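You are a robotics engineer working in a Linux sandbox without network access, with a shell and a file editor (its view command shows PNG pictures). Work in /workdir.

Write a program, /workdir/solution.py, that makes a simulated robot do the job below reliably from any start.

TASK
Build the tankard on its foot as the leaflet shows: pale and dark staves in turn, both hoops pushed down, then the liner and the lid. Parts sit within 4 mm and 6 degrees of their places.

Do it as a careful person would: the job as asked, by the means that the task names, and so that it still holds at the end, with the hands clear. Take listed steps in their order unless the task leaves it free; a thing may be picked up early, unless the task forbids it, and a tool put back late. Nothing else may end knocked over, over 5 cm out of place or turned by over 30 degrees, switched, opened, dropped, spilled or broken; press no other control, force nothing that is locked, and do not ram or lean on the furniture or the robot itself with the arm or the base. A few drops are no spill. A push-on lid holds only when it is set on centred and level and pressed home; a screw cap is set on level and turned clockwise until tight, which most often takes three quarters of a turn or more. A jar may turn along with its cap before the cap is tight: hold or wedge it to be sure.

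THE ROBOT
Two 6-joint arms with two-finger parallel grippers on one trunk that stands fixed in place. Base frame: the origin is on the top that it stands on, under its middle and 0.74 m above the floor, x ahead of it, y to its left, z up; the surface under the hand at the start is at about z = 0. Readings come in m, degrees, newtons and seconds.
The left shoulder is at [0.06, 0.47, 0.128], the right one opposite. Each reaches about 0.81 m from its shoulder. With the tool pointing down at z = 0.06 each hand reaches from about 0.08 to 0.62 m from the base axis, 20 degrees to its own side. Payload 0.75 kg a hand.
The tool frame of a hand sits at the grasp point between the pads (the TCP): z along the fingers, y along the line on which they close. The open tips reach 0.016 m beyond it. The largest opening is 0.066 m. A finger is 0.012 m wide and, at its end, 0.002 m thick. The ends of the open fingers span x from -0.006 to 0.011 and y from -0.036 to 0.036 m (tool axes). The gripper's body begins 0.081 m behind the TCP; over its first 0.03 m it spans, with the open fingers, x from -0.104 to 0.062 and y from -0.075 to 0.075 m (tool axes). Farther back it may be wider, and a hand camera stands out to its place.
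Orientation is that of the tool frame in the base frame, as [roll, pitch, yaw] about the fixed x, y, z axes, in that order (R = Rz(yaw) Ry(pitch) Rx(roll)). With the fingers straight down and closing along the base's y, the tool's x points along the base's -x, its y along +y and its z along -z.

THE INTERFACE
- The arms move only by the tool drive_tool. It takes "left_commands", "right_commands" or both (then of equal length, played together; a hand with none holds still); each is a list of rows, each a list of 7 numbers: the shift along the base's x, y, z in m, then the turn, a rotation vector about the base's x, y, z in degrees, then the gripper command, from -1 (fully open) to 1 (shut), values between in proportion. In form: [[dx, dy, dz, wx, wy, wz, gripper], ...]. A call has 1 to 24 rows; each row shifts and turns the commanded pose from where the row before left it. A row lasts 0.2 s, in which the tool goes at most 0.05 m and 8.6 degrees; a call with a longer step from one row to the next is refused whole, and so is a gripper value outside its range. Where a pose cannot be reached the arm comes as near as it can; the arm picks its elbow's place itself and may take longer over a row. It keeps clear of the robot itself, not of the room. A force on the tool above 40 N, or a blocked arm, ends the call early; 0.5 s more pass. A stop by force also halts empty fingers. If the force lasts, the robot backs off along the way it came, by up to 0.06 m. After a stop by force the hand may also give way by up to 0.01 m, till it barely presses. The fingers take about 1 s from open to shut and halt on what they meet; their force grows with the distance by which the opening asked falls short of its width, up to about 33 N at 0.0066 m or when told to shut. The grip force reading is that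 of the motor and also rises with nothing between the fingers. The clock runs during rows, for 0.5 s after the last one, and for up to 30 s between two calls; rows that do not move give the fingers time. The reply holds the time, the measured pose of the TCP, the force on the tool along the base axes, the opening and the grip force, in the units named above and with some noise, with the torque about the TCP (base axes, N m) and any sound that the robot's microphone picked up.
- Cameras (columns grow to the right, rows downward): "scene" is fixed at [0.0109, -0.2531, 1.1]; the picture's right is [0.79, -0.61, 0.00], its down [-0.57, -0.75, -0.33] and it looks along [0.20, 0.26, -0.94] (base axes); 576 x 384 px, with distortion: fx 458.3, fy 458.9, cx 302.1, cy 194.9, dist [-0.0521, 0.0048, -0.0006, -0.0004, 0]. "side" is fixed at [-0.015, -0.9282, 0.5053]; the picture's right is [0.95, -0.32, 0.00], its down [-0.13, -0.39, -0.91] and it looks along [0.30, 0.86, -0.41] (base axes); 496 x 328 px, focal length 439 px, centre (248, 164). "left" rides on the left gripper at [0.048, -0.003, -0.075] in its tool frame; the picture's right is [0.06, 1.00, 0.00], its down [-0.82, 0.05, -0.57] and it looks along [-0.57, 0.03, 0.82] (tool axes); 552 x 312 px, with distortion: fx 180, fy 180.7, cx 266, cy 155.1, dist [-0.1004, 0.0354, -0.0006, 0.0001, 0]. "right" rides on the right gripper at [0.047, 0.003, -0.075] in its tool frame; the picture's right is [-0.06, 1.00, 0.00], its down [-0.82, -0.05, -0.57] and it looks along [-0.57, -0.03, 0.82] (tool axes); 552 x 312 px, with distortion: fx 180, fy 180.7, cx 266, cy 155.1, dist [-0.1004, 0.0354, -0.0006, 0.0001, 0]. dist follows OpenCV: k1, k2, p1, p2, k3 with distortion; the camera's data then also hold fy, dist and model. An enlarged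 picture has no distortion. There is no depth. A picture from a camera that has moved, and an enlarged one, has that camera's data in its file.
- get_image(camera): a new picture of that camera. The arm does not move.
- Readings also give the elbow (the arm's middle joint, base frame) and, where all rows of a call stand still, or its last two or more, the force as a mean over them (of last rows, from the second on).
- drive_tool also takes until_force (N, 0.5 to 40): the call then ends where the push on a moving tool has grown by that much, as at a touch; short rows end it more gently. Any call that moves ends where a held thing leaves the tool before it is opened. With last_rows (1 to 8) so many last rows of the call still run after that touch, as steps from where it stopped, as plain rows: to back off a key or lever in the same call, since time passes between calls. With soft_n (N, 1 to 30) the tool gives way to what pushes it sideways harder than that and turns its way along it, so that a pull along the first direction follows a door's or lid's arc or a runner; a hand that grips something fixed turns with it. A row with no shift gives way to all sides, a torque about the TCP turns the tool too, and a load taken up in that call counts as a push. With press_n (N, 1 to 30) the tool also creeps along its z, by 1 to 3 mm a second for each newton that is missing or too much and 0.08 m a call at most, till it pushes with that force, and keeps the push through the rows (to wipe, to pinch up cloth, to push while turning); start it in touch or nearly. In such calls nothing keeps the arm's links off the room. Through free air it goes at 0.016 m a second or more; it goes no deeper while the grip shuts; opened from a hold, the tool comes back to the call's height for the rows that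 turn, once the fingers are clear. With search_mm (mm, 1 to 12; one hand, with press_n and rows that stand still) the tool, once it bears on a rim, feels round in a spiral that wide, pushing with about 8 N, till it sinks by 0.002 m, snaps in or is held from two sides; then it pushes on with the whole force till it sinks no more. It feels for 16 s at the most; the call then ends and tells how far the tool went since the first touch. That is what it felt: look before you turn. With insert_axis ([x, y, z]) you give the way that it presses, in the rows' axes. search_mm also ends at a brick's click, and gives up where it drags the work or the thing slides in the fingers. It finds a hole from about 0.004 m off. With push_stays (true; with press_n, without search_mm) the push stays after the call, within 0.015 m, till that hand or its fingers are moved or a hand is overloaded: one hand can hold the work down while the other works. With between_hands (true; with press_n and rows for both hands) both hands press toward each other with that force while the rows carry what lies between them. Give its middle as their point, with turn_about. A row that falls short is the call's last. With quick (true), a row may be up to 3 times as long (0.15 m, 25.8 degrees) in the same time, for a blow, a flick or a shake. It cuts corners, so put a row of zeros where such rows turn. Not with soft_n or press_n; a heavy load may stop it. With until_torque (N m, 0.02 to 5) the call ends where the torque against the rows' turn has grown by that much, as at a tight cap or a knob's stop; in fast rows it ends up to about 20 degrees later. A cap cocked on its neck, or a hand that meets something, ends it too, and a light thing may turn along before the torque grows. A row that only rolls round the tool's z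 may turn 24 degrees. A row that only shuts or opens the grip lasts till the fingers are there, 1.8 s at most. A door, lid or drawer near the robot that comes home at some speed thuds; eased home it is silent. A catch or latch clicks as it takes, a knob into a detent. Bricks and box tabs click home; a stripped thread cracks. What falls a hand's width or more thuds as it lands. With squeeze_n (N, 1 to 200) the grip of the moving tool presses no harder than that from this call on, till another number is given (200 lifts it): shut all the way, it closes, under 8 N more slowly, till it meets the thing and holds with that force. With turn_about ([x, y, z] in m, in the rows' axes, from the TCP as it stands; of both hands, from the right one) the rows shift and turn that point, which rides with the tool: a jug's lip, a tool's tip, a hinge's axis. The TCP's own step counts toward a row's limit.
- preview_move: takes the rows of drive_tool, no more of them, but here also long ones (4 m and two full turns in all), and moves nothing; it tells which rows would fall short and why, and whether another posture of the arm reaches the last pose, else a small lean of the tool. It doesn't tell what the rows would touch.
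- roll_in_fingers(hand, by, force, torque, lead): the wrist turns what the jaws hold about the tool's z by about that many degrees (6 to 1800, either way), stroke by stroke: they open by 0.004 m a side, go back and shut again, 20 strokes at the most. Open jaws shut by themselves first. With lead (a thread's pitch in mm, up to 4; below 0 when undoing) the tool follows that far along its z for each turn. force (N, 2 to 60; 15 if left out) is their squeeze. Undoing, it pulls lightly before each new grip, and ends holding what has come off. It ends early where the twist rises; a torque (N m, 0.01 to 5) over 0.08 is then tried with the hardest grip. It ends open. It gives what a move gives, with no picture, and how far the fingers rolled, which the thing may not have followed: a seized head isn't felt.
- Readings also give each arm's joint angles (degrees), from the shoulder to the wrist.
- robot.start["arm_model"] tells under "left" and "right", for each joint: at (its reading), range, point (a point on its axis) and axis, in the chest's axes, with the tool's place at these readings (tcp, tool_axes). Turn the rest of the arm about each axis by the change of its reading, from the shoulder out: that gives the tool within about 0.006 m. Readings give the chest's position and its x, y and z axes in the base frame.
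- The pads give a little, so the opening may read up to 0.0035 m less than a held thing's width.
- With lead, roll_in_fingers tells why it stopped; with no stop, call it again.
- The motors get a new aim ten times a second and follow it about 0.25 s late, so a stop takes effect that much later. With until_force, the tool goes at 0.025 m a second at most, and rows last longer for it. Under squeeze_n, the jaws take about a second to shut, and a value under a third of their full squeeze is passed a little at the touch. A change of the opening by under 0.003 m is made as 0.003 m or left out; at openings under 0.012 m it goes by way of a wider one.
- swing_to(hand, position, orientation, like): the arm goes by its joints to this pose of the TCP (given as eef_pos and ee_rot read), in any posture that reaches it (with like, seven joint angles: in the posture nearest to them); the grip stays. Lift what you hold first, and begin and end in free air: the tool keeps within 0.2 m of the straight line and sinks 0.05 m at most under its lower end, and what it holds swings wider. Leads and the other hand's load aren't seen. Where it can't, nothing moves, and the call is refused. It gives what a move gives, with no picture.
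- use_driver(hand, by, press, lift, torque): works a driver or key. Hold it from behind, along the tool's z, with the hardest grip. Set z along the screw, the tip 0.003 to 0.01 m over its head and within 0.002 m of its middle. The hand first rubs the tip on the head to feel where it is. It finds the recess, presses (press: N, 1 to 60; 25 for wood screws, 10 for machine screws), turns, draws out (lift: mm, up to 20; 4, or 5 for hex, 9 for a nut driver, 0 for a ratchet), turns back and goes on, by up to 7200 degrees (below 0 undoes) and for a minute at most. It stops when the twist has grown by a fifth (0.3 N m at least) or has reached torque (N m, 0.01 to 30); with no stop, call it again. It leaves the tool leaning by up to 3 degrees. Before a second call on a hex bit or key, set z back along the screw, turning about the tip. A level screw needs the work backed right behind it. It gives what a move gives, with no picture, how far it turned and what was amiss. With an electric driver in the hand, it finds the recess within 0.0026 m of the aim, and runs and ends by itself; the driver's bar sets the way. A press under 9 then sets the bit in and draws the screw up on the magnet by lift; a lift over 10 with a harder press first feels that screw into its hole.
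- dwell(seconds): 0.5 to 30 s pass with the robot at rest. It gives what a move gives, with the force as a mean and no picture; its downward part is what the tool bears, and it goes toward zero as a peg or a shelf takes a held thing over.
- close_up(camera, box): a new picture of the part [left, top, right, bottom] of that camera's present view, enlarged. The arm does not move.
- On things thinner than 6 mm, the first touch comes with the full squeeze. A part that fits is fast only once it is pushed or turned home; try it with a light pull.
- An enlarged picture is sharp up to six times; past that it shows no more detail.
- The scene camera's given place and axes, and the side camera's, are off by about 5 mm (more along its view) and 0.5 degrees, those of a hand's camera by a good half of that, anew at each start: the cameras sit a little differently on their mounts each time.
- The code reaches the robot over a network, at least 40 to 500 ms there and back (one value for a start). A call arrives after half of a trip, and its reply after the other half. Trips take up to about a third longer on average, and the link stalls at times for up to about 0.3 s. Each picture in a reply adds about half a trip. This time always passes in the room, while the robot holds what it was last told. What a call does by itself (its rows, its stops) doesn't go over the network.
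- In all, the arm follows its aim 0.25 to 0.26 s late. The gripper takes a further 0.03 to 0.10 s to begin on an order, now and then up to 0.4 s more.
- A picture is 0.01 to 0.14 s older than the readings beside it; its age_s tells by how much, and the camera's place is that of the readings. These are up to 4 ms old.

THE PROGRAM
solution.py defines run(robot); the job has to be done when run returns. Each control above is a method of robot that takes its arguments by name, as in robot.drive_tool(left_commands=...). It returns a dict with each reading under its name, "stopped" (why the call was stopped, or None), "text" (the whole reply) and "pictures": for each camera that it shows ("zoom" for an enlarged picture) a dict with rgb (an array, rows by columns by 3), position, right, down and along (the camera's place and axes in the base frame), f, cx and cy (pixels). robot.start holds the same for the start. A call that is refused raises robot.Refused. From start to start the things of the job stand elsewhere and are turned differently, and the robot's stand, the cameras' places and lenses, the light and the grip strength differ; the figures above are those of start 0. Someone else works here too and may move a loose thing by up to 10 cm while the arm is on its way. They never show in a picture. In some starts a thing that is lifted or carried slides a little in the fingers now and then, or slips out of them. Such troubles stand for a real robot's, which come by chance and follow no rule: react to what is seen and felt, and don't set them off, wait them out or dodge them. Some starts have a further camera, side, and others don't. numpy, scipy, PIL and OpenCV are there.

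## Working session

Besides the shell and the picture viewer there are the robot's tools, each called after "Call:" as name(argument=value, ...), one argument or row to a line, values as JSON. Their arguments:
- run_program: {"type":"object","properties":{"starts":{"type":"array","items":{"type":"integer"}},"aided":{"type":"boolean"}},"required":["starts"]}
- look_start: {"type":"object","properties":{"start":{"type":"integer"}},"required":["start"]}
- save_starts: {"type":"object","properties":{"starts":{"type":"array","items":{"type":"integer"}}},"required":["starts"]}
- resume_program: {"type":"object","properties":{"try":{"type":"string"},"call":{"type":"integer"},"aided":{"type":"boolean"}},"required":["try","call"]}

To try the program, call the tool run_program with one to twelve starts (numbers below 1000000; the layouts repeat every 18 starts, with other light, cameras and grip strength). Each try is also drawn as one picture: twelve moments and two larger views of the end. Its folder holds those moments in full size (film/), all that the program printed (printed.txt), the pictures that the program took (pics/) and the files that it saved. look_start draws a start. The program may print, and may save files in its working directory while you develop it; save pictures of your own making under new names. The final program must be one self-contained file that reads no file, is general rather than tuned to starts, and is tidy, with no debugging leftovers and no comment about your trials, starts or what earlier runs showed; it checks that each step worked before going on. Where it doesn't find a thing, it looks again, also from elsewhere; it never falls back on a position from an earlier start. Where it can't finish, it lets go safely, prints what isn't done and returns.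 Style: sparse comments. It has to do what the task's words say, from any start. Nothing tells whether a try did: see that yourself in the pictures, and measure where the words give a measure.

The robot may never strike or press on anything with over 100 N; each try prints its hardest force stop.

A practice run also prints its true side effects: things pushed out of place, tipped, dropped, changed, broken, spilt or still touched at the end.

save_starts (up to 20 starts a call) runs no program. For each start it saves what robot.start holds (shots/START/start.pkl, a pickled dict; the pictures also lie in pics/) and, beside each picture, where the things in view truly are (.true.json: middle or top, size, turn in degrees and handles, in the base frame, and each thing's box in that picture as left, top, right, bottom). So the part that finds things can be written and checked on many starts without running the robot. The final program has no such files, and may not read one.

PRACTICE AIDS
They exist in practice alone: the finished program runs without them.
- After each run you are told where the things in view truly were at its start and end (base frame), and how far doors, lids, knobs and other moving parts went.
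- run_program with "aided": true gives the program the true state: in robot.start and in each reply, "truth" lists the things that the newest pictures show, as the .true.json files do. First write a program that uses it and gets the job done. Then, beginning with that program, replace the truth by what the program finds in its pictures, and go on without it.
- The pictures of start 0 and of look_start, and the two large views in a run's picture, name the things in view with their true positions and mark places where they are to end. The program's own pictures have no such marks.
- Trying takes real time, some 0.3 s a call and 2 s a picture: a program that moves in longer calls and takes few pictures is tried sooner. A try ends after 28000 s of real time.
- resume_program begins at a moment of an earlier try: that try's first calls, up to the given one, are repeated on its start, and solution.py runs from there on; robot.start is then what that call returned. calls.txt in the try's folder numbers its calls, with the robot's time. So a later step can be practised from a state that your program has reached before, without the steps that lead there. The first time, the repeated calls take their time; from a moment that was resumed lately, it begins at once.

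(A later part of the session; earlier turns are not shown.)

```bash
cd /workdir && for n in 42 48; do echo == $n; sed -n '/PLAN 120/,$p' runs/027_start$n/log.txt | cut -c1-130 | awk '/RETRY/{c++} c<2' | sed 's/\[1 1 1 1 1 1\]//; s/  */ /g' | head -72; done
```

```text
== 42
[273] PLAN 120 (1, 0) [('left', 120, 0)]
[276] fix left (248, 0.83) [ 0.42 0.26 0.21 0.03 0.09 -0.06]
[278] settle [0.22 0.25 0. ] -0.83 [ 0.07 0.34 -0.24 -0.06 0.28 0.04] 
[279] width 7.80 [-0.33 0.29 -2.73]
[282] see left 106 0.88 [ 0.26 -0.17 0.06 0.18 0.29 -0.38]
[283] fix left (191, 0.57) [ 0.05 -0.14 0.28 0.01 -0.03 -0.02]
[285] settle [-2.1 0.13 0. ] 7.49 [ 0.03 0.07 -0.01 -0.02 0.38 0. ] 
[286] settle [1.36 0.61 0.01] 8.11 [ 0.12 -0.09 0.13 -0.07 -0.35 0.05] [0 1 1 0 1 0]
[287] settle [0.37 0.19 0. ] 7.75 [ 0.11 0.13 -0.16 -0.13 0.08 0.05] 
[288] entry [ 2.33 -4.25 -0.31] [-0.64 -0.2 0.06]
[289] entry [ 2.78 -5.47 -0.6 ] [-0.7 -0.18 0.06]
[291] see left 130 0.91 [ 1.39 -0.13 0.28 -0.01 -0.86 0.14]
[292] fix left (188, 0.54) [ 0.05 -0.05 0.25 -0. 0. -0.02]
[294] settle [ 0.41 -0.16 0.01] 7.96 [-0.01 0.3 -0.47 -0.01 0.33 0.04] 
[295] entry [ 0.09 -1.25 -5.44] [ 0.34 0.34 -0.04]
[296] see left 128 0.90 [ 0.26 -0.21 0.36 0.05 -0.28 -0.6 ]
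[297] fix left (166, 0.52) [-0.01 0.19 0.05 -0.02 -0.01 0. ]
[297] entry [ 0.11 -0.63 -5.19] [ 0.59 0.52 -0.65]
[298] seat [ 1.48 0.68 -0.16 0.13 -0.23 -0.32] [ 8.9 -17.1 3.5]
[301] see left 111 0.86 [ 0.63 0.19 0.81 -0.01 -0.07 1.12]
[301] PLAN 150 (-1, 0) [('right', 150, 5)]
[306] fix right (155, 0.89) [ 0.22 0.2 0.11 -0.06 0.1 -0.08]
[308] settle [-0.24 0.44 -0. ] 0.74 [ 0.02 -0.12 0.01 0.09 0.05 -0.07] 
[309] width 7.80 [-0.62 -0.06 -0.36]
[313] see right 121 0.90 [-0.32 1.06 0.24 -0. 0.13 -0.42]
[314] fix right (179, 0.69) [0.05 0.36 0.2 0. 0.03 0. ]
[316] settle [ 0.61 -0.09 0. ] 8.20 [-0.09 -0.3 0.51 0.15 -0.5 -0.22] 
[317] settle [ 0.28 -2.52 0. ] 6.14 [-0.31 0.28 -0.15 0.08 0.07 -0.4 ] [0 1 1 0 1 0]
[318] settle [-0.19 0.58 0. ] 5.73 [ 0.03 0. 0.42 0.06 -0.29 -0.05] [1 0 0 1 0 1]
[319] entry [-0.58 -1.14 -7.27] [-0.55 0.22 0.01]
[320] see right 76 0.84 [0.1 3.7 1.13 1.17 0.17 0.69]
[321] fix right (160, 0.68) [-0.06 -0.24 -0.05 0.03 -0.01 0.03]
[321] entry [-2.26 -4.47 -6.19] [-1.67 0.64 0.67]
[323] see right 113 0.88 [ 0.61 -3.21 -0.41 -1.38 -0.21 -0.41]
[324] fix right (181, 0.65) [ 0.08 0.66 0.26 -0.03 0.05 -0.08]
[326] settle [1.53 1.99 0.01] 9.14 [ 0.08 -0.19 0.16 0.22 -0.4 -0.07] 
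[327] settle [-0.99 -0.93 0. ] 6.05 [-0.04 -0.01 0.37 -0.09 -0.11 -0.16] 
[328] settle [-0.41 0.12 0. ] 6.32 [ 0.02 -0. 0.32 -0.01 -0.17 -0.08] 
[329] entry [-0.88 -1.94 -7.29] [-0.57 0.37 0.12]
[330] see right 67 0.74 [-0.58 4.97 1.29 1.6 0.43 -0.06]
[331] fix right (167, 0.69) [-0.16 -0.44 -0.2 0.02 -0.04 0.06]
[331] entry [-2.35 -6.58 -5.8 ] [-2.16 0.78 -0.01]
[333] see right 121 0.94 [ 1.85 -4.8 -0.6 -2.06 -0.67 0.17]
[334] fix right (185, 0.69) [-0.03 0.17 0.29 0. 0.03 -0.06]
[336] settle [-0.48 0.57 0. ] 6.96 [ 0.12 -0.14 0.45 -0.1 -0.26 0. ] 
[337] entry [-1.09 -2.58 -9.93] [-0.76 0.53 0.01]
[338] see right 71 0.78 [-1.18 3.69 1.51 1.21 0.74 -0.11]
[339] fix right (167, 0.68) [ 0.12 -0.02 -0.22 -0. 0. 0.02]
[339] entry [-1.95 -6.46 -8.34] [-2.18 0.5 -0.11]
[341] see right 116 0.90 [ 2.15 -4.79 -0.64 -2.09 -0.66 0.27]
[342] fix right (184, 0.68) [-0.08 -0.14 0.35 0.02 0.03 -0.01]
[344] settle [ 0.14 -0.79 0. ] 7.36 [-0.07 -0.12 0.34 -0.03 -0.28 0.04] 
[345] settle [0.83 0.67 0. ] 6.93 [ 0.09 -0.38 0.9 -0.04 -0.82 0.1 ] [1 0 0 1 0 1]
[346] settle [0.18 0.85 0.01] 10.20 [-0.08 -0.12 -0.19 0.28 0.11 -0.01] 
[347] settle [ 0.13 -0.7 0. ] 7.39 [ 0.12 -0.31 0.68 -0.33 -0.53 0.07] [1 0 0 1 0 1]
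[348] settle [-0.32 -0.29 0.01] 9.75 [-0.01 -0.4 0.4 -0.04 -0.24 -0.03] [1 0 0 1 0 1]
[349] entry [-0.64 -1.19 -6.28] [-0.35 0.36 -0.01]
[350] see right 66 0.73 [-1.59 6.24 1.84 1.99 1.05 -0.34]
[351] fix right (168, 0.67) [-0.17 -0.13 -0.48 -0.01 -0.08 0.04]
[351] entry [-2.13 -7.3 -4.14] [-2.56 0.42 -0.38]
[353] see right 114 0.88 [ 2.67 -5.55 -1.25 -2.29 -0.97 0.36]
[354] fix right (187, 0.7) [ 0.11 0.16 0.27 -0.01 0.06 -0.03]
[356] settle [-0.03 -0.06 0. ] 7.08 [ 0.1 -0.31 0.74 -0.18 -0.55 0.02] 
[357] entry [-0.25 -1.57 -6.15] [-0.32 0.23 -0.02]
[358] see right 68 0.76 [-1.34 6.09 1.88 1.98 0.86 -0.29]
[359] fix right (167, 0.67) [-0.05 0.03 -0.36 -0.01 -0.04 0.02]
[359] entry [-2.12 -7.5 -4.18] [-2.45 0.47 -0.32]
[360] RETRY 150 it does not go in
[363] fix right (110, 0.92) [-0.14 0.17 0.27 -0.03 -0. -0.03]
[364] settle [1.57 0.57 0.03] 10.88 [-0.02 0.09 -0.67 0.11 0.39 -0.12] 
[365] settle [-3.39 -0.18 0.01] 6.13 [-0.03 0.04 0.34 -0. 0.29 -0.43] [0 1 1 0 1 0]
[366] settle [ 0.58 -0.11 0.02] 8.95 [ 0.11 0.01 -0.21 -0.15 0.1 -0.11] [0 1 1 0 1 0]
== 48
[301] PLAN 120 (1, 0) [('left', 120, 0)]
[304] fix left (291, 0.9) [-0.14 0.5 0.51 -0.01 0.04 -0.05]
[306] settle [ 1.03 -0.04 0. ] -0.65 [ 0.01 0.2 -0.13 -0.02 -0.1 0.13] 
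[307] settle [-0.27 0.53 0. ] -0.46 [ 0.15 -0.04 0.14 -0.13 -0.12 0.12] [0 1 1 0 1 0]
[308] width 7.70 [-0.04 0.99 -0.73]
[311] see left 134 0.95 [-0.35 0.28 0.38 0.25 0.57 -1.26]
[312] fix left (237, 0.67) [ 0.11 -0.18 0.05 0.03 -0.03 0.01]
[314] settle [0.63 0.15 0. ] 7.80 [-0.06 -0.18 0.35 0.11 -0.39 -0.17] 
[315] settle [-0.3 1.4 0. ] 8.11 [ 0.12 -0.08 0.12 0.06 -0.04 -0.14] [0 1 1 0 1 0]
[316] settle [-0.56 1.16 0. ] 7.62 [ 0.13 0.16 -0.2 0.01 0.27 0.12] [1 0 0 1 0 1]
[317] settle [0.43 0.29 0. ] 7.71 [ 0.06 0.39 -0.61 -0.04 0.42 -0.07] [1 0 0 1 0 1]
[318] entry [ 1.19 0.94 -6.5 ] [0.75 0.36 0.17]
[319] see left 134 0.91 [-0.26 -0.21 -0.02 0.08 0.01 -0.04]
[320] fix left (215, 0.64) [ 0.03 -0. -0.2 0.01 0.02 -0.02]
[320] entry [ 1.43 0.79 -6.43] [0.7 0.45 0.14]
[321] seat [-0.61 -0.56 0.16 -0.12 0.07 0.11] [ 13.9 -21.1 5.2]
[324] see left 121 0.85 [ 0.39 -1.39 0.37 0.03 -0. 1.46]
[324] PLAN 150 (-1, 0) [('right', 150, 15)]
[329] fix right (121, 0.92) [ 0.34 -0.05 -0.29 -0. 0.06 -0.03]
[331] settle [-0.34 0.09 -0. ] 0.95 [ 0.19 -0.06 -0.14 -0.33 0.22 0.28] 
[332] width 7.70 [-0.22 -0.15 -1.14]
[336] see right 119 0.93 [ 0.59 1.25 0.24 -0.03 0.23 -0.46]
[337] fix right (179, 0.8) [-0.06 0.1 0.23 0.03 0.01 -0.02]
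[339] settle [0.05 0.96 0. ] 8.81 [-0. 0.03 -0.2 0.18 0.15 -0.04] 
[340] settle [-0.13 0.07 0. ] 9.10 [ 0.21 -0.04 -0.12 -0.39 0.12 0.13] [1 0 0 1 0 1]
[341] entry [-0.49 -3.28 -7.22] [-0.78 0.4 0.11]
[342] see right 60 0.68 [-0.27 4.53 1.57 1.4 0.55 0.06]
[343] fix right (173, 0.75) [ 0.07 -0.01 -0.07 0.01 0.01 0.02]
[343] entry [-2.57 -7.45 -5.6 ] [-2.3 0.63 0.15]
[345] see right 117 0.92 [ 1.39 -7.01 -0.83 -2.81 -0.07 -0.14]
[346] fix right (150, 0.68) [-0.09 -0.05 0. 0.01 -0.01 0.01]
[348] settle [-0.9 4.46 0. ] 8.77 [ 0.25 -0.19 0.19 0.36 0.02 -0.15] 
[349] settle [1.15 2.23 0. ] 8.30 [ 0.2 0.07 -0.14 0.03 -0.09 0.25] 
[350] settle [-0.52 -1.55 0. ] 8.67 [-0.13 -0.05 -0.04 -0.07 0.12 0.15] 
[351] settle [-0.82 -0.27 0. ] 6.88 [-0.03 -0.27 0.69 -0.03 -0.39 0.25] [1 0 0 1 0 1]
[352] settle [-2.15 -1.02 0. ] 7.82 [-0.22 0.15 -0.3 0.21 0.63 -0.13] [0 1 1 0 1 0]
[353] settle [ 3.42 -0.93 0. ] 8.19 [-0.06 0.34 -0.56 -0.04 -0.19 -0.06] 
[354] settle [-0.07 0.3 0. ] 6.41 [-0.03 -0.25 0.76 0.11 -0.58 -0.05] 
[355] entry [ 0.32 -0.91 -2.69] [0.08 0.13 0.06]
[356] entry [ 0.15 -1.7 -7.29] [-0.33 0.3 0.05]
[357] see right 70 0.84 [ 4.31 1.91 0.42 0.58 -1.66 0.32]
[358] fix right (147, 0.67) [ 0. -0.1 -0.18 -0.01 -0.01 0. ]
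[358] entry [-4.49 -1.3 -6.49] [0.01 2.04 0.37]
[359] seat [ 2.93 -0.13 9.06 -0.43 -0.25 0.3 ] [11.4 23. 8.2]
[363] see right 40 0.42 [ 0.06 0.4 -0.87 1.63 -0.08 -0.15]
[366] fix right (271, 0.91) [ 0.39 -0.03 0.16 0. 0.05 -0.03]
[367] see right 35 0.36 [ 0.26 1.33 0.41 -0.19 -4.19 -1.1 ]
[369] fix right (196, 0.8) [-0.06 -0.79 0.14 -0.02 -0.04 0.02]
[370] see right 25 0.43 [ 0.32 1.66 -0.08 2.54 -0.5 0.53]
[372] fix right (273, 0.87) [ 0.77 0.19 -0.41 0. -0.02 -0.12]
[373] see right 19 0.43 [ 0.19 0.51 -0.31 -0.5 0.62 0.2 ]
[375] fix right (164, 0.69) [ 0.42 -0.45 -0.12 0.11 -0.07 0.12]
[376] see right 27 0.43 [-0.18 -1.04 0.28 1.68 -2.49 0.16]
[378] fix right (144, 0.73) [ 0.19 -0.01 0.28 -0.01 0.02 -0.03]
[379] see right 38 0.40 [-0.24 -0.17 0.19 -0.07 -3.95 -0.35]
[379] TROUBLE no stave stands in the slot at 150 degrees
[380] TRUTH fail 12 staves [ 4.42 -2.75 76. ] zmax 80.00 tilt 8
[384] TRUTH end 12 staves [ 4.42 -2.75 76. ] zmax 80.00 tilt 8
```

```bash
cd /workdir && wc -l src/*.py && ls
```

```text
  109 src/a_math.py
  208 src/b_vision.py
   97 src/c_jig.py
   54 src/c_parts.py
   86 src/c_shapes.py
   68 src/c_spot.py
   53 src/c_task.py
  375 src/d_arm.py
   95 src/e_bench.py
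  257 src/f_job.py
  100 src/g_staves.py
  245 src/h_parts.py
 1747 total
ba.pkl
ba.py
ba2.pkl
ba2.py
cal0.py
dev_tail.py
e1.py
e10.py
e11.py
e12.py
e2.py
e3.py
e4.py
e5.py
e6.py
e7.py
e8.py
e9.py
ed.py
exp_head.py
fing.py
fr.py
fr2.py
hh.pkl
hh2.pkl
kin.py
lead.pkl
lib.py
logpics.py
mk.sh
mkr.sh
mont.py
pics
runs
sfit.py
shape.py
shots
solution.py
src
src_023
src_024
src_old
st.sh
start0
t1.py
t10.py
t11.py
t12.py
t13.py
t14.py
t15.py
t16.py
t17.py
t18.py
t19.py
t2.py
t20.py
t21.py
t22.py
t23.py
t24.py
t25.py
t3.py
t4.py
t5.py
t6.py
t7.py
t8.py
t9.py
v
vis.py
```

```bash
cd /workdir && cat src/f_job.py src/g_staves.py
```

```text
# ----------------------------------------------------------------- the job

STAVE_FOOT = np.array([0.0065, 0.0, 0.0])
# The far half first. The row grows at both ends.
ORDER = (30, 60, 90, 0, 330, 300, 270, 240, 210, 180, 120, 150)
# Poses of the left hand, mirrored for the right: x, y, z, yaw and tilt.
CALIBRATION_VIEWS = ((-0.06, 0.13, 0.21, 0, 0), (-0.03, 0.1, 0.2, -60, 0), (-0.1, 0.1, 0.19, -10, 20),
                     (-0.02, 0.06, 0.17, -130, 5), (-0.04, 0.02, 0.16, -50, 25))
SEARCH_VIEWS = ((-0.03, 0.35, 0.31, -90, 0), (-0.03, 0.26, 0.31, -90, 5), (-0.2, 0.18, 0.31, -90, 0), (0.07, 0.33, 0.3, -60, 5),
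                (-0.18, 0.32, 0.31, -110, 0), (-0.05, 0.2, 0.3, -90, 22), (-0.22, 0.25, 0.31, -20, 0),
                (-0.1, 0.25, 0.31, -20, 0), (0.0, 0.28, 0.3, -10, 10), (0.0, 0.42, 0.31, -80, 0))
PUSH_OPENING = 0.05


class Job:
    def __init__(self, robot):
        self.robot = robot
        self.arms = {1: Arm(robot, "left"), -1: Arm(robot, "right")}
        self.bench = None
        self.todo = ["staves", *PARTS]

    # -- getting about

    def other(self, arm):
        return self.arms[-arm.sign]

    def ground(self, arm, margin=0.012):
        other = self.other(arm)
        return self.bench.ground(margin, more=[apply(other.tool(), other.points())])

    def park(self, arm):
        T = pose([-0.1, 0.33 * arm.sign, 0.22], DOWN)
        if norm((arm.tool() - T)[:3, 3]) > 0.04:
            arm.travel(T, self.ground(arm))

    def travel(self, arm, T, margin=0.012):
        self.park(self.other(arm))
        arm.travel(T, self.ground(arm, margin))

    def tour(self, arm, views):
        """Stops at each of these views that the arm can get to."""
        for x, y, z, yaw, tilt in views:
            T = pose([x, y * arm.sign, z], rz(rad(yaw * arm.sign)) @ DOWN @ ry(-rad(tilt)))
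            if arm.joints_for(T)[1] > 0:
                try:
                    self.travel(arm, T, 0.02)
                except Trouble:
                    continue
                yield

    def strain(self, arm, poses, ground, width):
        """A cost for reaching these poses of the tool with room to spare."""
        reached = [arm.joints_for(T) for T in poses]
        spare = min(spare for _, spare in reached)
        if spare < 0.002:
            return np.inf
        depth = max(ground.depth(apply(T, hand_points(width))).max() for T in poses)
        return np.inf if depth > ground.margin else 1000 * max(0.03 - spare, 0) + 4000 * depth + 3 * abs(reached[0][0][5])

    def easiest(self, arm, choices, ground, width, lifts=(0,)):
        """Of some (cost, pose of the tool), the one with the least cost and strain."""
        return min(((cost + self.strain(arm, [raised(T, z) for z in lifts], ground, width), T) for cost, T in choices),
                   key=lambda choice: choice[0], default=(np.inf, None))

    def watch(self, arm, best=140):
        """Puts the open hand where its camera has the tankard's mouth in view, near the best azimuth."""
        views = [(abs(azimuth - best) + 300 * r + abs(tilt - 35), pinch(polar(r, rad(azimuth * arm.sign), z), 0, azimuth * arm.sign, tilt))
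                 for azimuth in (95, 110, 125, 140) for r, z in ((0.12, 0.17), (0.15, 0.18), (0.18, 0.2)) for tilt in (35, 45)]
        cost, T = self.easiest(arm, views, self.ground(arm, 0.02), OPEN)
        if cost == np.inf:
            raise Trouble(f"the {arm.side} hand has no room to look from")
        if norm((arm.tool() - T)[:3, 3]) > 0.012:
            arm.travel(T, self.ground(arm))
        arm.set_grip(OPEN)
        self.fix(arm)

    def stand_back(self, arm):
        """Takes this hand away from the tankard, then lets both watch it."""
        self.park(self.other(arm))
        self.watch(arm)
        self.watch(self.other(arm))

    def two_looks(self):
        """Stops with both hands watching the tankard, then once more from elsewhere."""
        for azimuth in (140, 100):
            for arm in self.arms.values():
                self.watch(arm, azimuth)
            yield

    # -- measuring

    def hands(self, but=None):
        return [solid for arm in self.arms.values() for solid in arm.solids(but)]

    def fix(self, arm, views=()):
        view = arm.look()
        before = arm.tool()  # dev
        fit = arm.locate([view, *views], self.bench.marks(self.hands()))
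        note('fix', arm.side, fit and (fit.count, round(fit.share, 2)), twist_of(inv(before) @ arm.tool()) * [1e3, 1e3, 1e3, 57, 57, 57])
        if not self.bench.racked: keep('fix', view, T=inv(arm.camera()), E=self.bench.marks(self.hands())(arm.camera()[:3, 3]), cam=arm.camera())  # dev
        return fit

    def find_bench(self):
        """Finds the jig roughly, as most cameras see it."""
        pictures = self.robot.start["pictures"]
        for _ in range(3):
            places = [place for place, score in (find_jig(View(picture)) for picture in pictures.values()) if score > 0.18]
            if len(places) > 1:
                x, y, yaw = np.median(places, 0)
                self.bench = Bench(pose([x, y, 0], rz(yaw)))
                for arm in self.arms.values():
                    arm.jig = self.bench.jig
                return
            for arm in self.arms.values():
                arm.go(moved(arm.tool(), [0, 0.06 * arm.sign, 0.02]))
            pictures = {camera: self.robot.get_image(camera=camera)["pictures"][camera] for camera in pictures}
        raise Trouble("the foot was not found")

    def calibrate(self):
        for side, arm in self.arms.items():
            seated = arm.seat_camera()
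            arm.go(raised(arm.tool(), 0.015), pose([-0.1, 0.33 * side, 0.24], DOWN))
            if not (seated or arm.seat_camera()):
                raise Trouble(f"the {arm.side} camera does not see its fingers")
        for arm in self.arms.values():
            if sum(self.fix(arm) is not None for _ in self.tour(arm, CALIBRATION_VIEWS)) < 2:
                raise Trouble(f"the {arm.side} camera does not see the foot")

    def see(self, arm, shape, T, spread, but=(), view=None):
        """Fits a thing that is thought to be at T; the fit, in the camera's frame, also has the picture and the pose found."""
        view = view or arm.zoom(apply(inv(arm.camera()) @ T, shape.points), 6 + 400 * np.sqrt(spread[2, 2]))
        solids = self.hands(shape) + self.bench.solids(but)

        def model(eye):
            return unhidden(shape.edges(eye), eye, solids, T)
        fit = search([view], model, inv(arm.camera()) @ T, spread)
        fit.view, fit.pose, fit.doubt = view, arm.camera() @ fit.T, spread_of(0.0005, 0.5)
        note('see', arm.side, fit.count, round(fit.share, 2), fit.x * [1e3, 1e3, 1e3, 57, 57, 57])
        keep('see', view, T=fit.T, T0=inv(arm.camera()) @ T, E=model(inv(fit.T)[:3, 3]), cam=arm.camera(), **context(self, arm, shape, spread, but))
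        return fit

    def see_held(self, arm):
        """Measures how the load sits in the fingers; gives the picture."""
        T, tips = arm.tool() @ arm.sits, inv(arm.sits) @ pose(TIPS - [0, 0, 0.003])
        spread = spread_of([0.002, 0.0012, 0.002], [1, 3, 1.5], tips)
        fit = self.see(arm, arm.load, T, spread)
        if fit.share < 0.62:
            wide = self.see(arm, arm.load, T, spread_of([0.005, 0.002, 0.006], [4, 10, 4], tips))
            fit = wide if wide.share > fit.share + 0.05 else fit
        if fit.share < 0.4:
            raise Trouble("it is not seen in the fingers")
        arm.held = arm.sits = arm.seat() @ fit.T
        return fit.view

    def see_mouth(self, views):
        """How far the staves' tops have swayed, from some (arm, picture); not a number if none shows them."""
        mouth, spread = self.bench.ring(STAVE_TOP - 0.02), spread_of([0.003, 0.003, 0.001], [0.3, 0.3, 2], pose(UP * STAVE_TOP))
        fits = [fit for arm, view in views if (fit := self.see(arm, mouth, np.eye(4), spread, view=view)).share > 0.45]
        return apply(fuse(fits, spread), UP * STAVE_TOP) * [1, 1, 0] if fits else np.full(3, np.nan)

    def check_staves(self):
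        for _ in self.two_looks():
            self.bench.sway = self.see_mouth([(arm, None) for arm in self.arms.values()])
            note('MOUTH', self.bench.sway * 1e3)
            if np.isfinite(self.bench.sway).all():
                return
        raise Trouble("the staves do not stand")

    def measure(self, arm, watcher):
        """Measures where the hand is and how its load sits.

        If the other hand watches, it sees the load from the side and tells how the tankard's mouth has swayed.
        """
        view = self.see_held(arm)
        fixed = self.fix(arm, [view])
        if not watcher:
            return np.zeros(3)
        T, tips = arm.tool() @ arm.held, inv(arm.held) @ pose(TIPS)
        spread = spread_of(0.004, 2, tips)
        aside = watcher.zoom(apply(inv(watcher.camera()), np.vstack([apply(T, arm.load.points), self.bench.ring(0.11).points])), 8)
        fits = [self.see(arm, arm.load, T, spread, view=view), self.see(watcher, arm.load, T, spread, view=aside)]
        fits[0].doubt += spread_of(0.0007 if fixed else 0.004, 0.2 if fixed else 1, tips)
        step = fuse([fit for fit in fits if fit.share > 0.55], spread)
        arm.held = arm.held @ step
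        note('fused', twist_of(step) * [1e3, 1e3, 1e3, 57, 57, 57])
        return self.see_mouth([(watcher, aside)])

    # -- handling

    def hover(self, arm, T, opening):
        arm.set_grip(opening)
        self.travel(arm, moved(T, way_out(T) * 0.038))

    def grip(self, arm, shape, source, grasp, width, **options):
        T = source @ grasp
        back = way_out(T)
        arm.go(moved(T, back * 0.009), step=0.015)
        arm.settle(T, TIPS, 0, back * 0.007, 0.001)
        if abs(apply(arm.tool(), TIPS)[2] - apply(T, TIPS)[2]) > 0.002:
            arm.sink(TIPS, apply(T, TIPS)[2])
        opening = arm.width
        arm.set_grip(0, wait=4, **options)
        note('width', arm.width * 1e3, (apply(arm.tool(), TIPS) - apply(T, TIPS)) * 1e3)
        if not 0.4 * width < arm.width < width + 0.004:
            self.let_go(arm, opening)
            raise Lost("the fingers missed it")
        arm.load, arm.source, arm.gripped = shape, source, arm.width
        arm.held = arm.sits = inv(arm.tool()) @ source

    def enter(self, arm, mouth, point, wait, back, depth, tolerance, watcher=None):
        """Brings the load from its pose wait into an opening at mouth, till its point is some depth down."""
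        level, above = apply(mouth, point)[2], 0.01 if watcher else 0.008
        at_rest = self.measure(arm, watcher)

        def measure():
            change = np.nan_to_num(self.measure(arm, watcher) - at_rest)
            if watcher: note('sway', at_rest * 1e3, change * 1e3)
            return unit(change) * max(norm(change) - 0.001, 0)

        def inside(sway):
            T = arm.tool() @ arm.held
            miss = apply(T, point) - apply(mouth, point) - sway
            note('entry', miss * 1e3, deg(turn_of(T[:3, :3] @ mouth[:3, :3].T)))
            return -miss[2] - (0.04 * lean(T) if watcher else 0) > depth and norm(miss[:2]) < 0.005

        for attempt in range(5):
            sway = measure() if attempt else np.zeros(3)
            lead, T = apply(arm.held, point), moved(mouth, sway) @ inv(arm.held)
            arm.go(moved(T, back + UP * (above + 0.002)), step=0.01, gently=True)
            if arm.settle(T, lead, above, back, tolerance) < 0.0025:
                for push in (0.004, 0.006):
                    arm.sink(lead, level - depth - push)
                    if inside(sway):
                        if inside(measure()):
                            return
                        break
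            lift = level + 0.014 - apply(arm.tool() @ arm.held, point)[2]
            arm.go(raised(arm.tool(), max(lift, 0.008)), wait @ inv(arm.held), step=0.01, gently=True)
        raise Trouble("it does not go in")

    def let_go(self, arm, opening):
        arm.load = None
        arm.set_grip(opening, wait=3)
        arm.go(moved(arm.tool(), way_out(arm.tool()) * 0.035), step=0.012, gently=True)

    def put_back(self, arm):
        """Sets the load, if there is one, down where it was taken from."""
        if arm.load:
            T, foot = arm.source @ inv(arm.held), apply(arm.held, STAVE_FOOT)
            if norm((arm.tool() - T)[:2, 3]) > 0.01:
                self.travel(arm, raised(T, 0.034))
                self.fix(arm)
                arm.settle(raised(T, 0.016), foot, 0.008, UP * 0.004, 0.0007)
            arm.go(T, step=0.004, gently=True, rest=2)
            self.let_go(arm, arm.gripped + 0.016)

    # -- the staves

    def stave_grasp(self, arm, source, angle):
        """The cost and the grasp with which this arm takes a stave from source to a slot, or None."""
        slot, choices = slot_place(angle), []
        for side, tilt in itertools.product((1, -1), range(0, 31, 5)):
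            crowded = any(T is not source and a == (angle + 30 * side) % 360 for a, T in self.bench.standing.items())
            grasp = pinch([0.0045, 0, STAVE_LENGTH - 0.013], 0.001, 90 * side, tilt)
            spare = min(arm.joints_for(T @ grasp)[1] for T in (source, raised(source, 0.035), slot, raised(slot, 0.03)))
            if spare > 0.003:
                choices.append((tilt + crowded * (tilt + 3) + 1500 * max(0.025 - spare, 0), grasp))
        return min(choices, key=lambda choice: choice[0], default=None)

    def plan_stave(self, angle):
        """Which stave goes to a slot, and its legs as (arm, slot, grasp). Out of reach, it waits in a free slot."""
        side = 1 if angle % 60 == 0 else -1
        arm, other = self.arms[side], self.arms[-side]
        staves = [(12 * key[1], key, source) for key, source in self.bench.racked.items() if key[0] == side]
        plans = [(found[0] - far, key, [(arm, angle, found[1])])
                 for far, key, source in staves if (found := self.stave_grasp(arm, source, angle))]
        for via in set(ORDER) - set(self.bench.standing) - {angle} if not plans else ():
            second = self.stave_grasp(other, slot_place(via), angle)
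            near = sum((via + d) % 360 in self.bench.standing for d in (30, -30))
            plans += [(first[0] + second[0] + 50 * near - far, key, [(arm, via, first[1]), (other, angle, second[1])])
                      for far, key, source in staves if second and (first := self.stave_grasp(arm, source, via))]
        if not plans:
            raise Trouble(f"no stave can be brought to the slot at {angle} degrees")
        return min(plans, key=lambda plan: plan[0])[1:]

    def pick_stave(self, arm, source, grasp, from_foot):
        """Takes a stave from a rack or from the foot, which must not come along."""
        def foot_seen():
            return self.see(arm, self.bench.ring(0.02), np.eye(4), spread_of(0.0007, [0.3, 0.3, 1.5])).share if from_foot else 1

        before = foot_seen()
        self.grip(arm, STAVE, source, grasp, 0.009)
        arm.lift()
        if foot_seen() < 0.55 * before:
            note('JAM')
            raise Trouble("a stave sticks in the foot")

    def place_stave(self, arm, angle):
        """Comes in from outside and from the free side, where the wedge-shaped stave has room."""
        slot = slot_place(angle)
        free = [s for s in (1, -1) if (angle + 30 * s) % 360 not in self.bench.standing]
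        aside = slot[:3, 1] * sum(free)
        away = slot[:3, 0] * (2, 1, 0.7)[len(free)] + aside
        mouth = moved(slot, UP * (BOSS_TOP - GROOVE_FLOOR) + aside * 0.0008)
        wait = moved(mouth, UP * 0.024 + away * 0.01)
        if arm.joints_for(wait @ inv(arm.held))[1] < 0:
            wait = raised(wait, -0.006)
        self.travel(arm, wait @ inv(arm.held))
        self.enter(arm, mouth, STAVE_FOOT, wait, (UP + away) * 0.004, 0.004, 0.0006)
        arm.go(moved(slot, -aside * 0.0004 - UP * 0.001) @ inv(arm.held), step=0.004, rest=2)
        note('seat', twist_of(inv(slot) @ arm.tool() @ arm.held) * [1e3, 1e3, 1e3, 57, 57, 57], arm.force)
        if (arm.tool() @ arm.held)[2, 3] > GROOVE_FLOOR + 0.0015:
            arm.sink(apply(arm.held, STAVE_FOOT), GROOVE_FLOOR - 0.003)
        self.let_go(arm, 0.024)

    def stands(self, arm, angle):
        """Whether a stave is seen in this slot, from here or else from above it."""
        slot, spread = slot_place(angle), spread_of([0.0007, 0.0015, 0.001], 1.5)
        if self.see(arm, STAVE, slot, spread).share > 0.45:
            return True
        arm.set_grip(OPEN)
        return any(self.fix(arm) and self.see(arm, STAVE, slot, spread).share > 0.55 for _ in self.tour(arm, CALIBRATION_VIEWS))

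    def move_stave(self, arm, shelf, key, grasp, angle):
        source = shelf[key]
        for _ in range(5):
            self.hover(arm, source @ grasp, 0.03)
            self.fix(arm)
            del shelf[key]
            taken = False
            try:
                self.pick_stave(arm, source, grasp, shelf is self.bench.standing)
                taken = True
                self.place_stave(arm, angle)
            except Trouble as trouble:
                note('RETRY', angle, str(trouble))
                if arm.load or not taken:
                    self.put_back(arm)
                    shelf[key] = source
                    continue
            if not self.stands(arm, angle):
                break
            self.bench.standing[angle] = slot_place(angle)
            return
        raise Trouble(f"no stave stands in the slot at {angle} degrees")

    def build_staves(self):
        for angle in ORDER:
            key, legs = self.plan_stave(angle)
            note('PLAN', angle, key, [(a.side, v, round(deg(np.arccos(-g[2, 2])))) for a, v, g in legs])
            shelf = self.bench.racked
            for arm, slot, grasp in legs:
                self.move_stave(arm, shelf, key, grasp, slot)
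                shelf, key = self.bench.standing, slot
        self.stand_back(arm)
```

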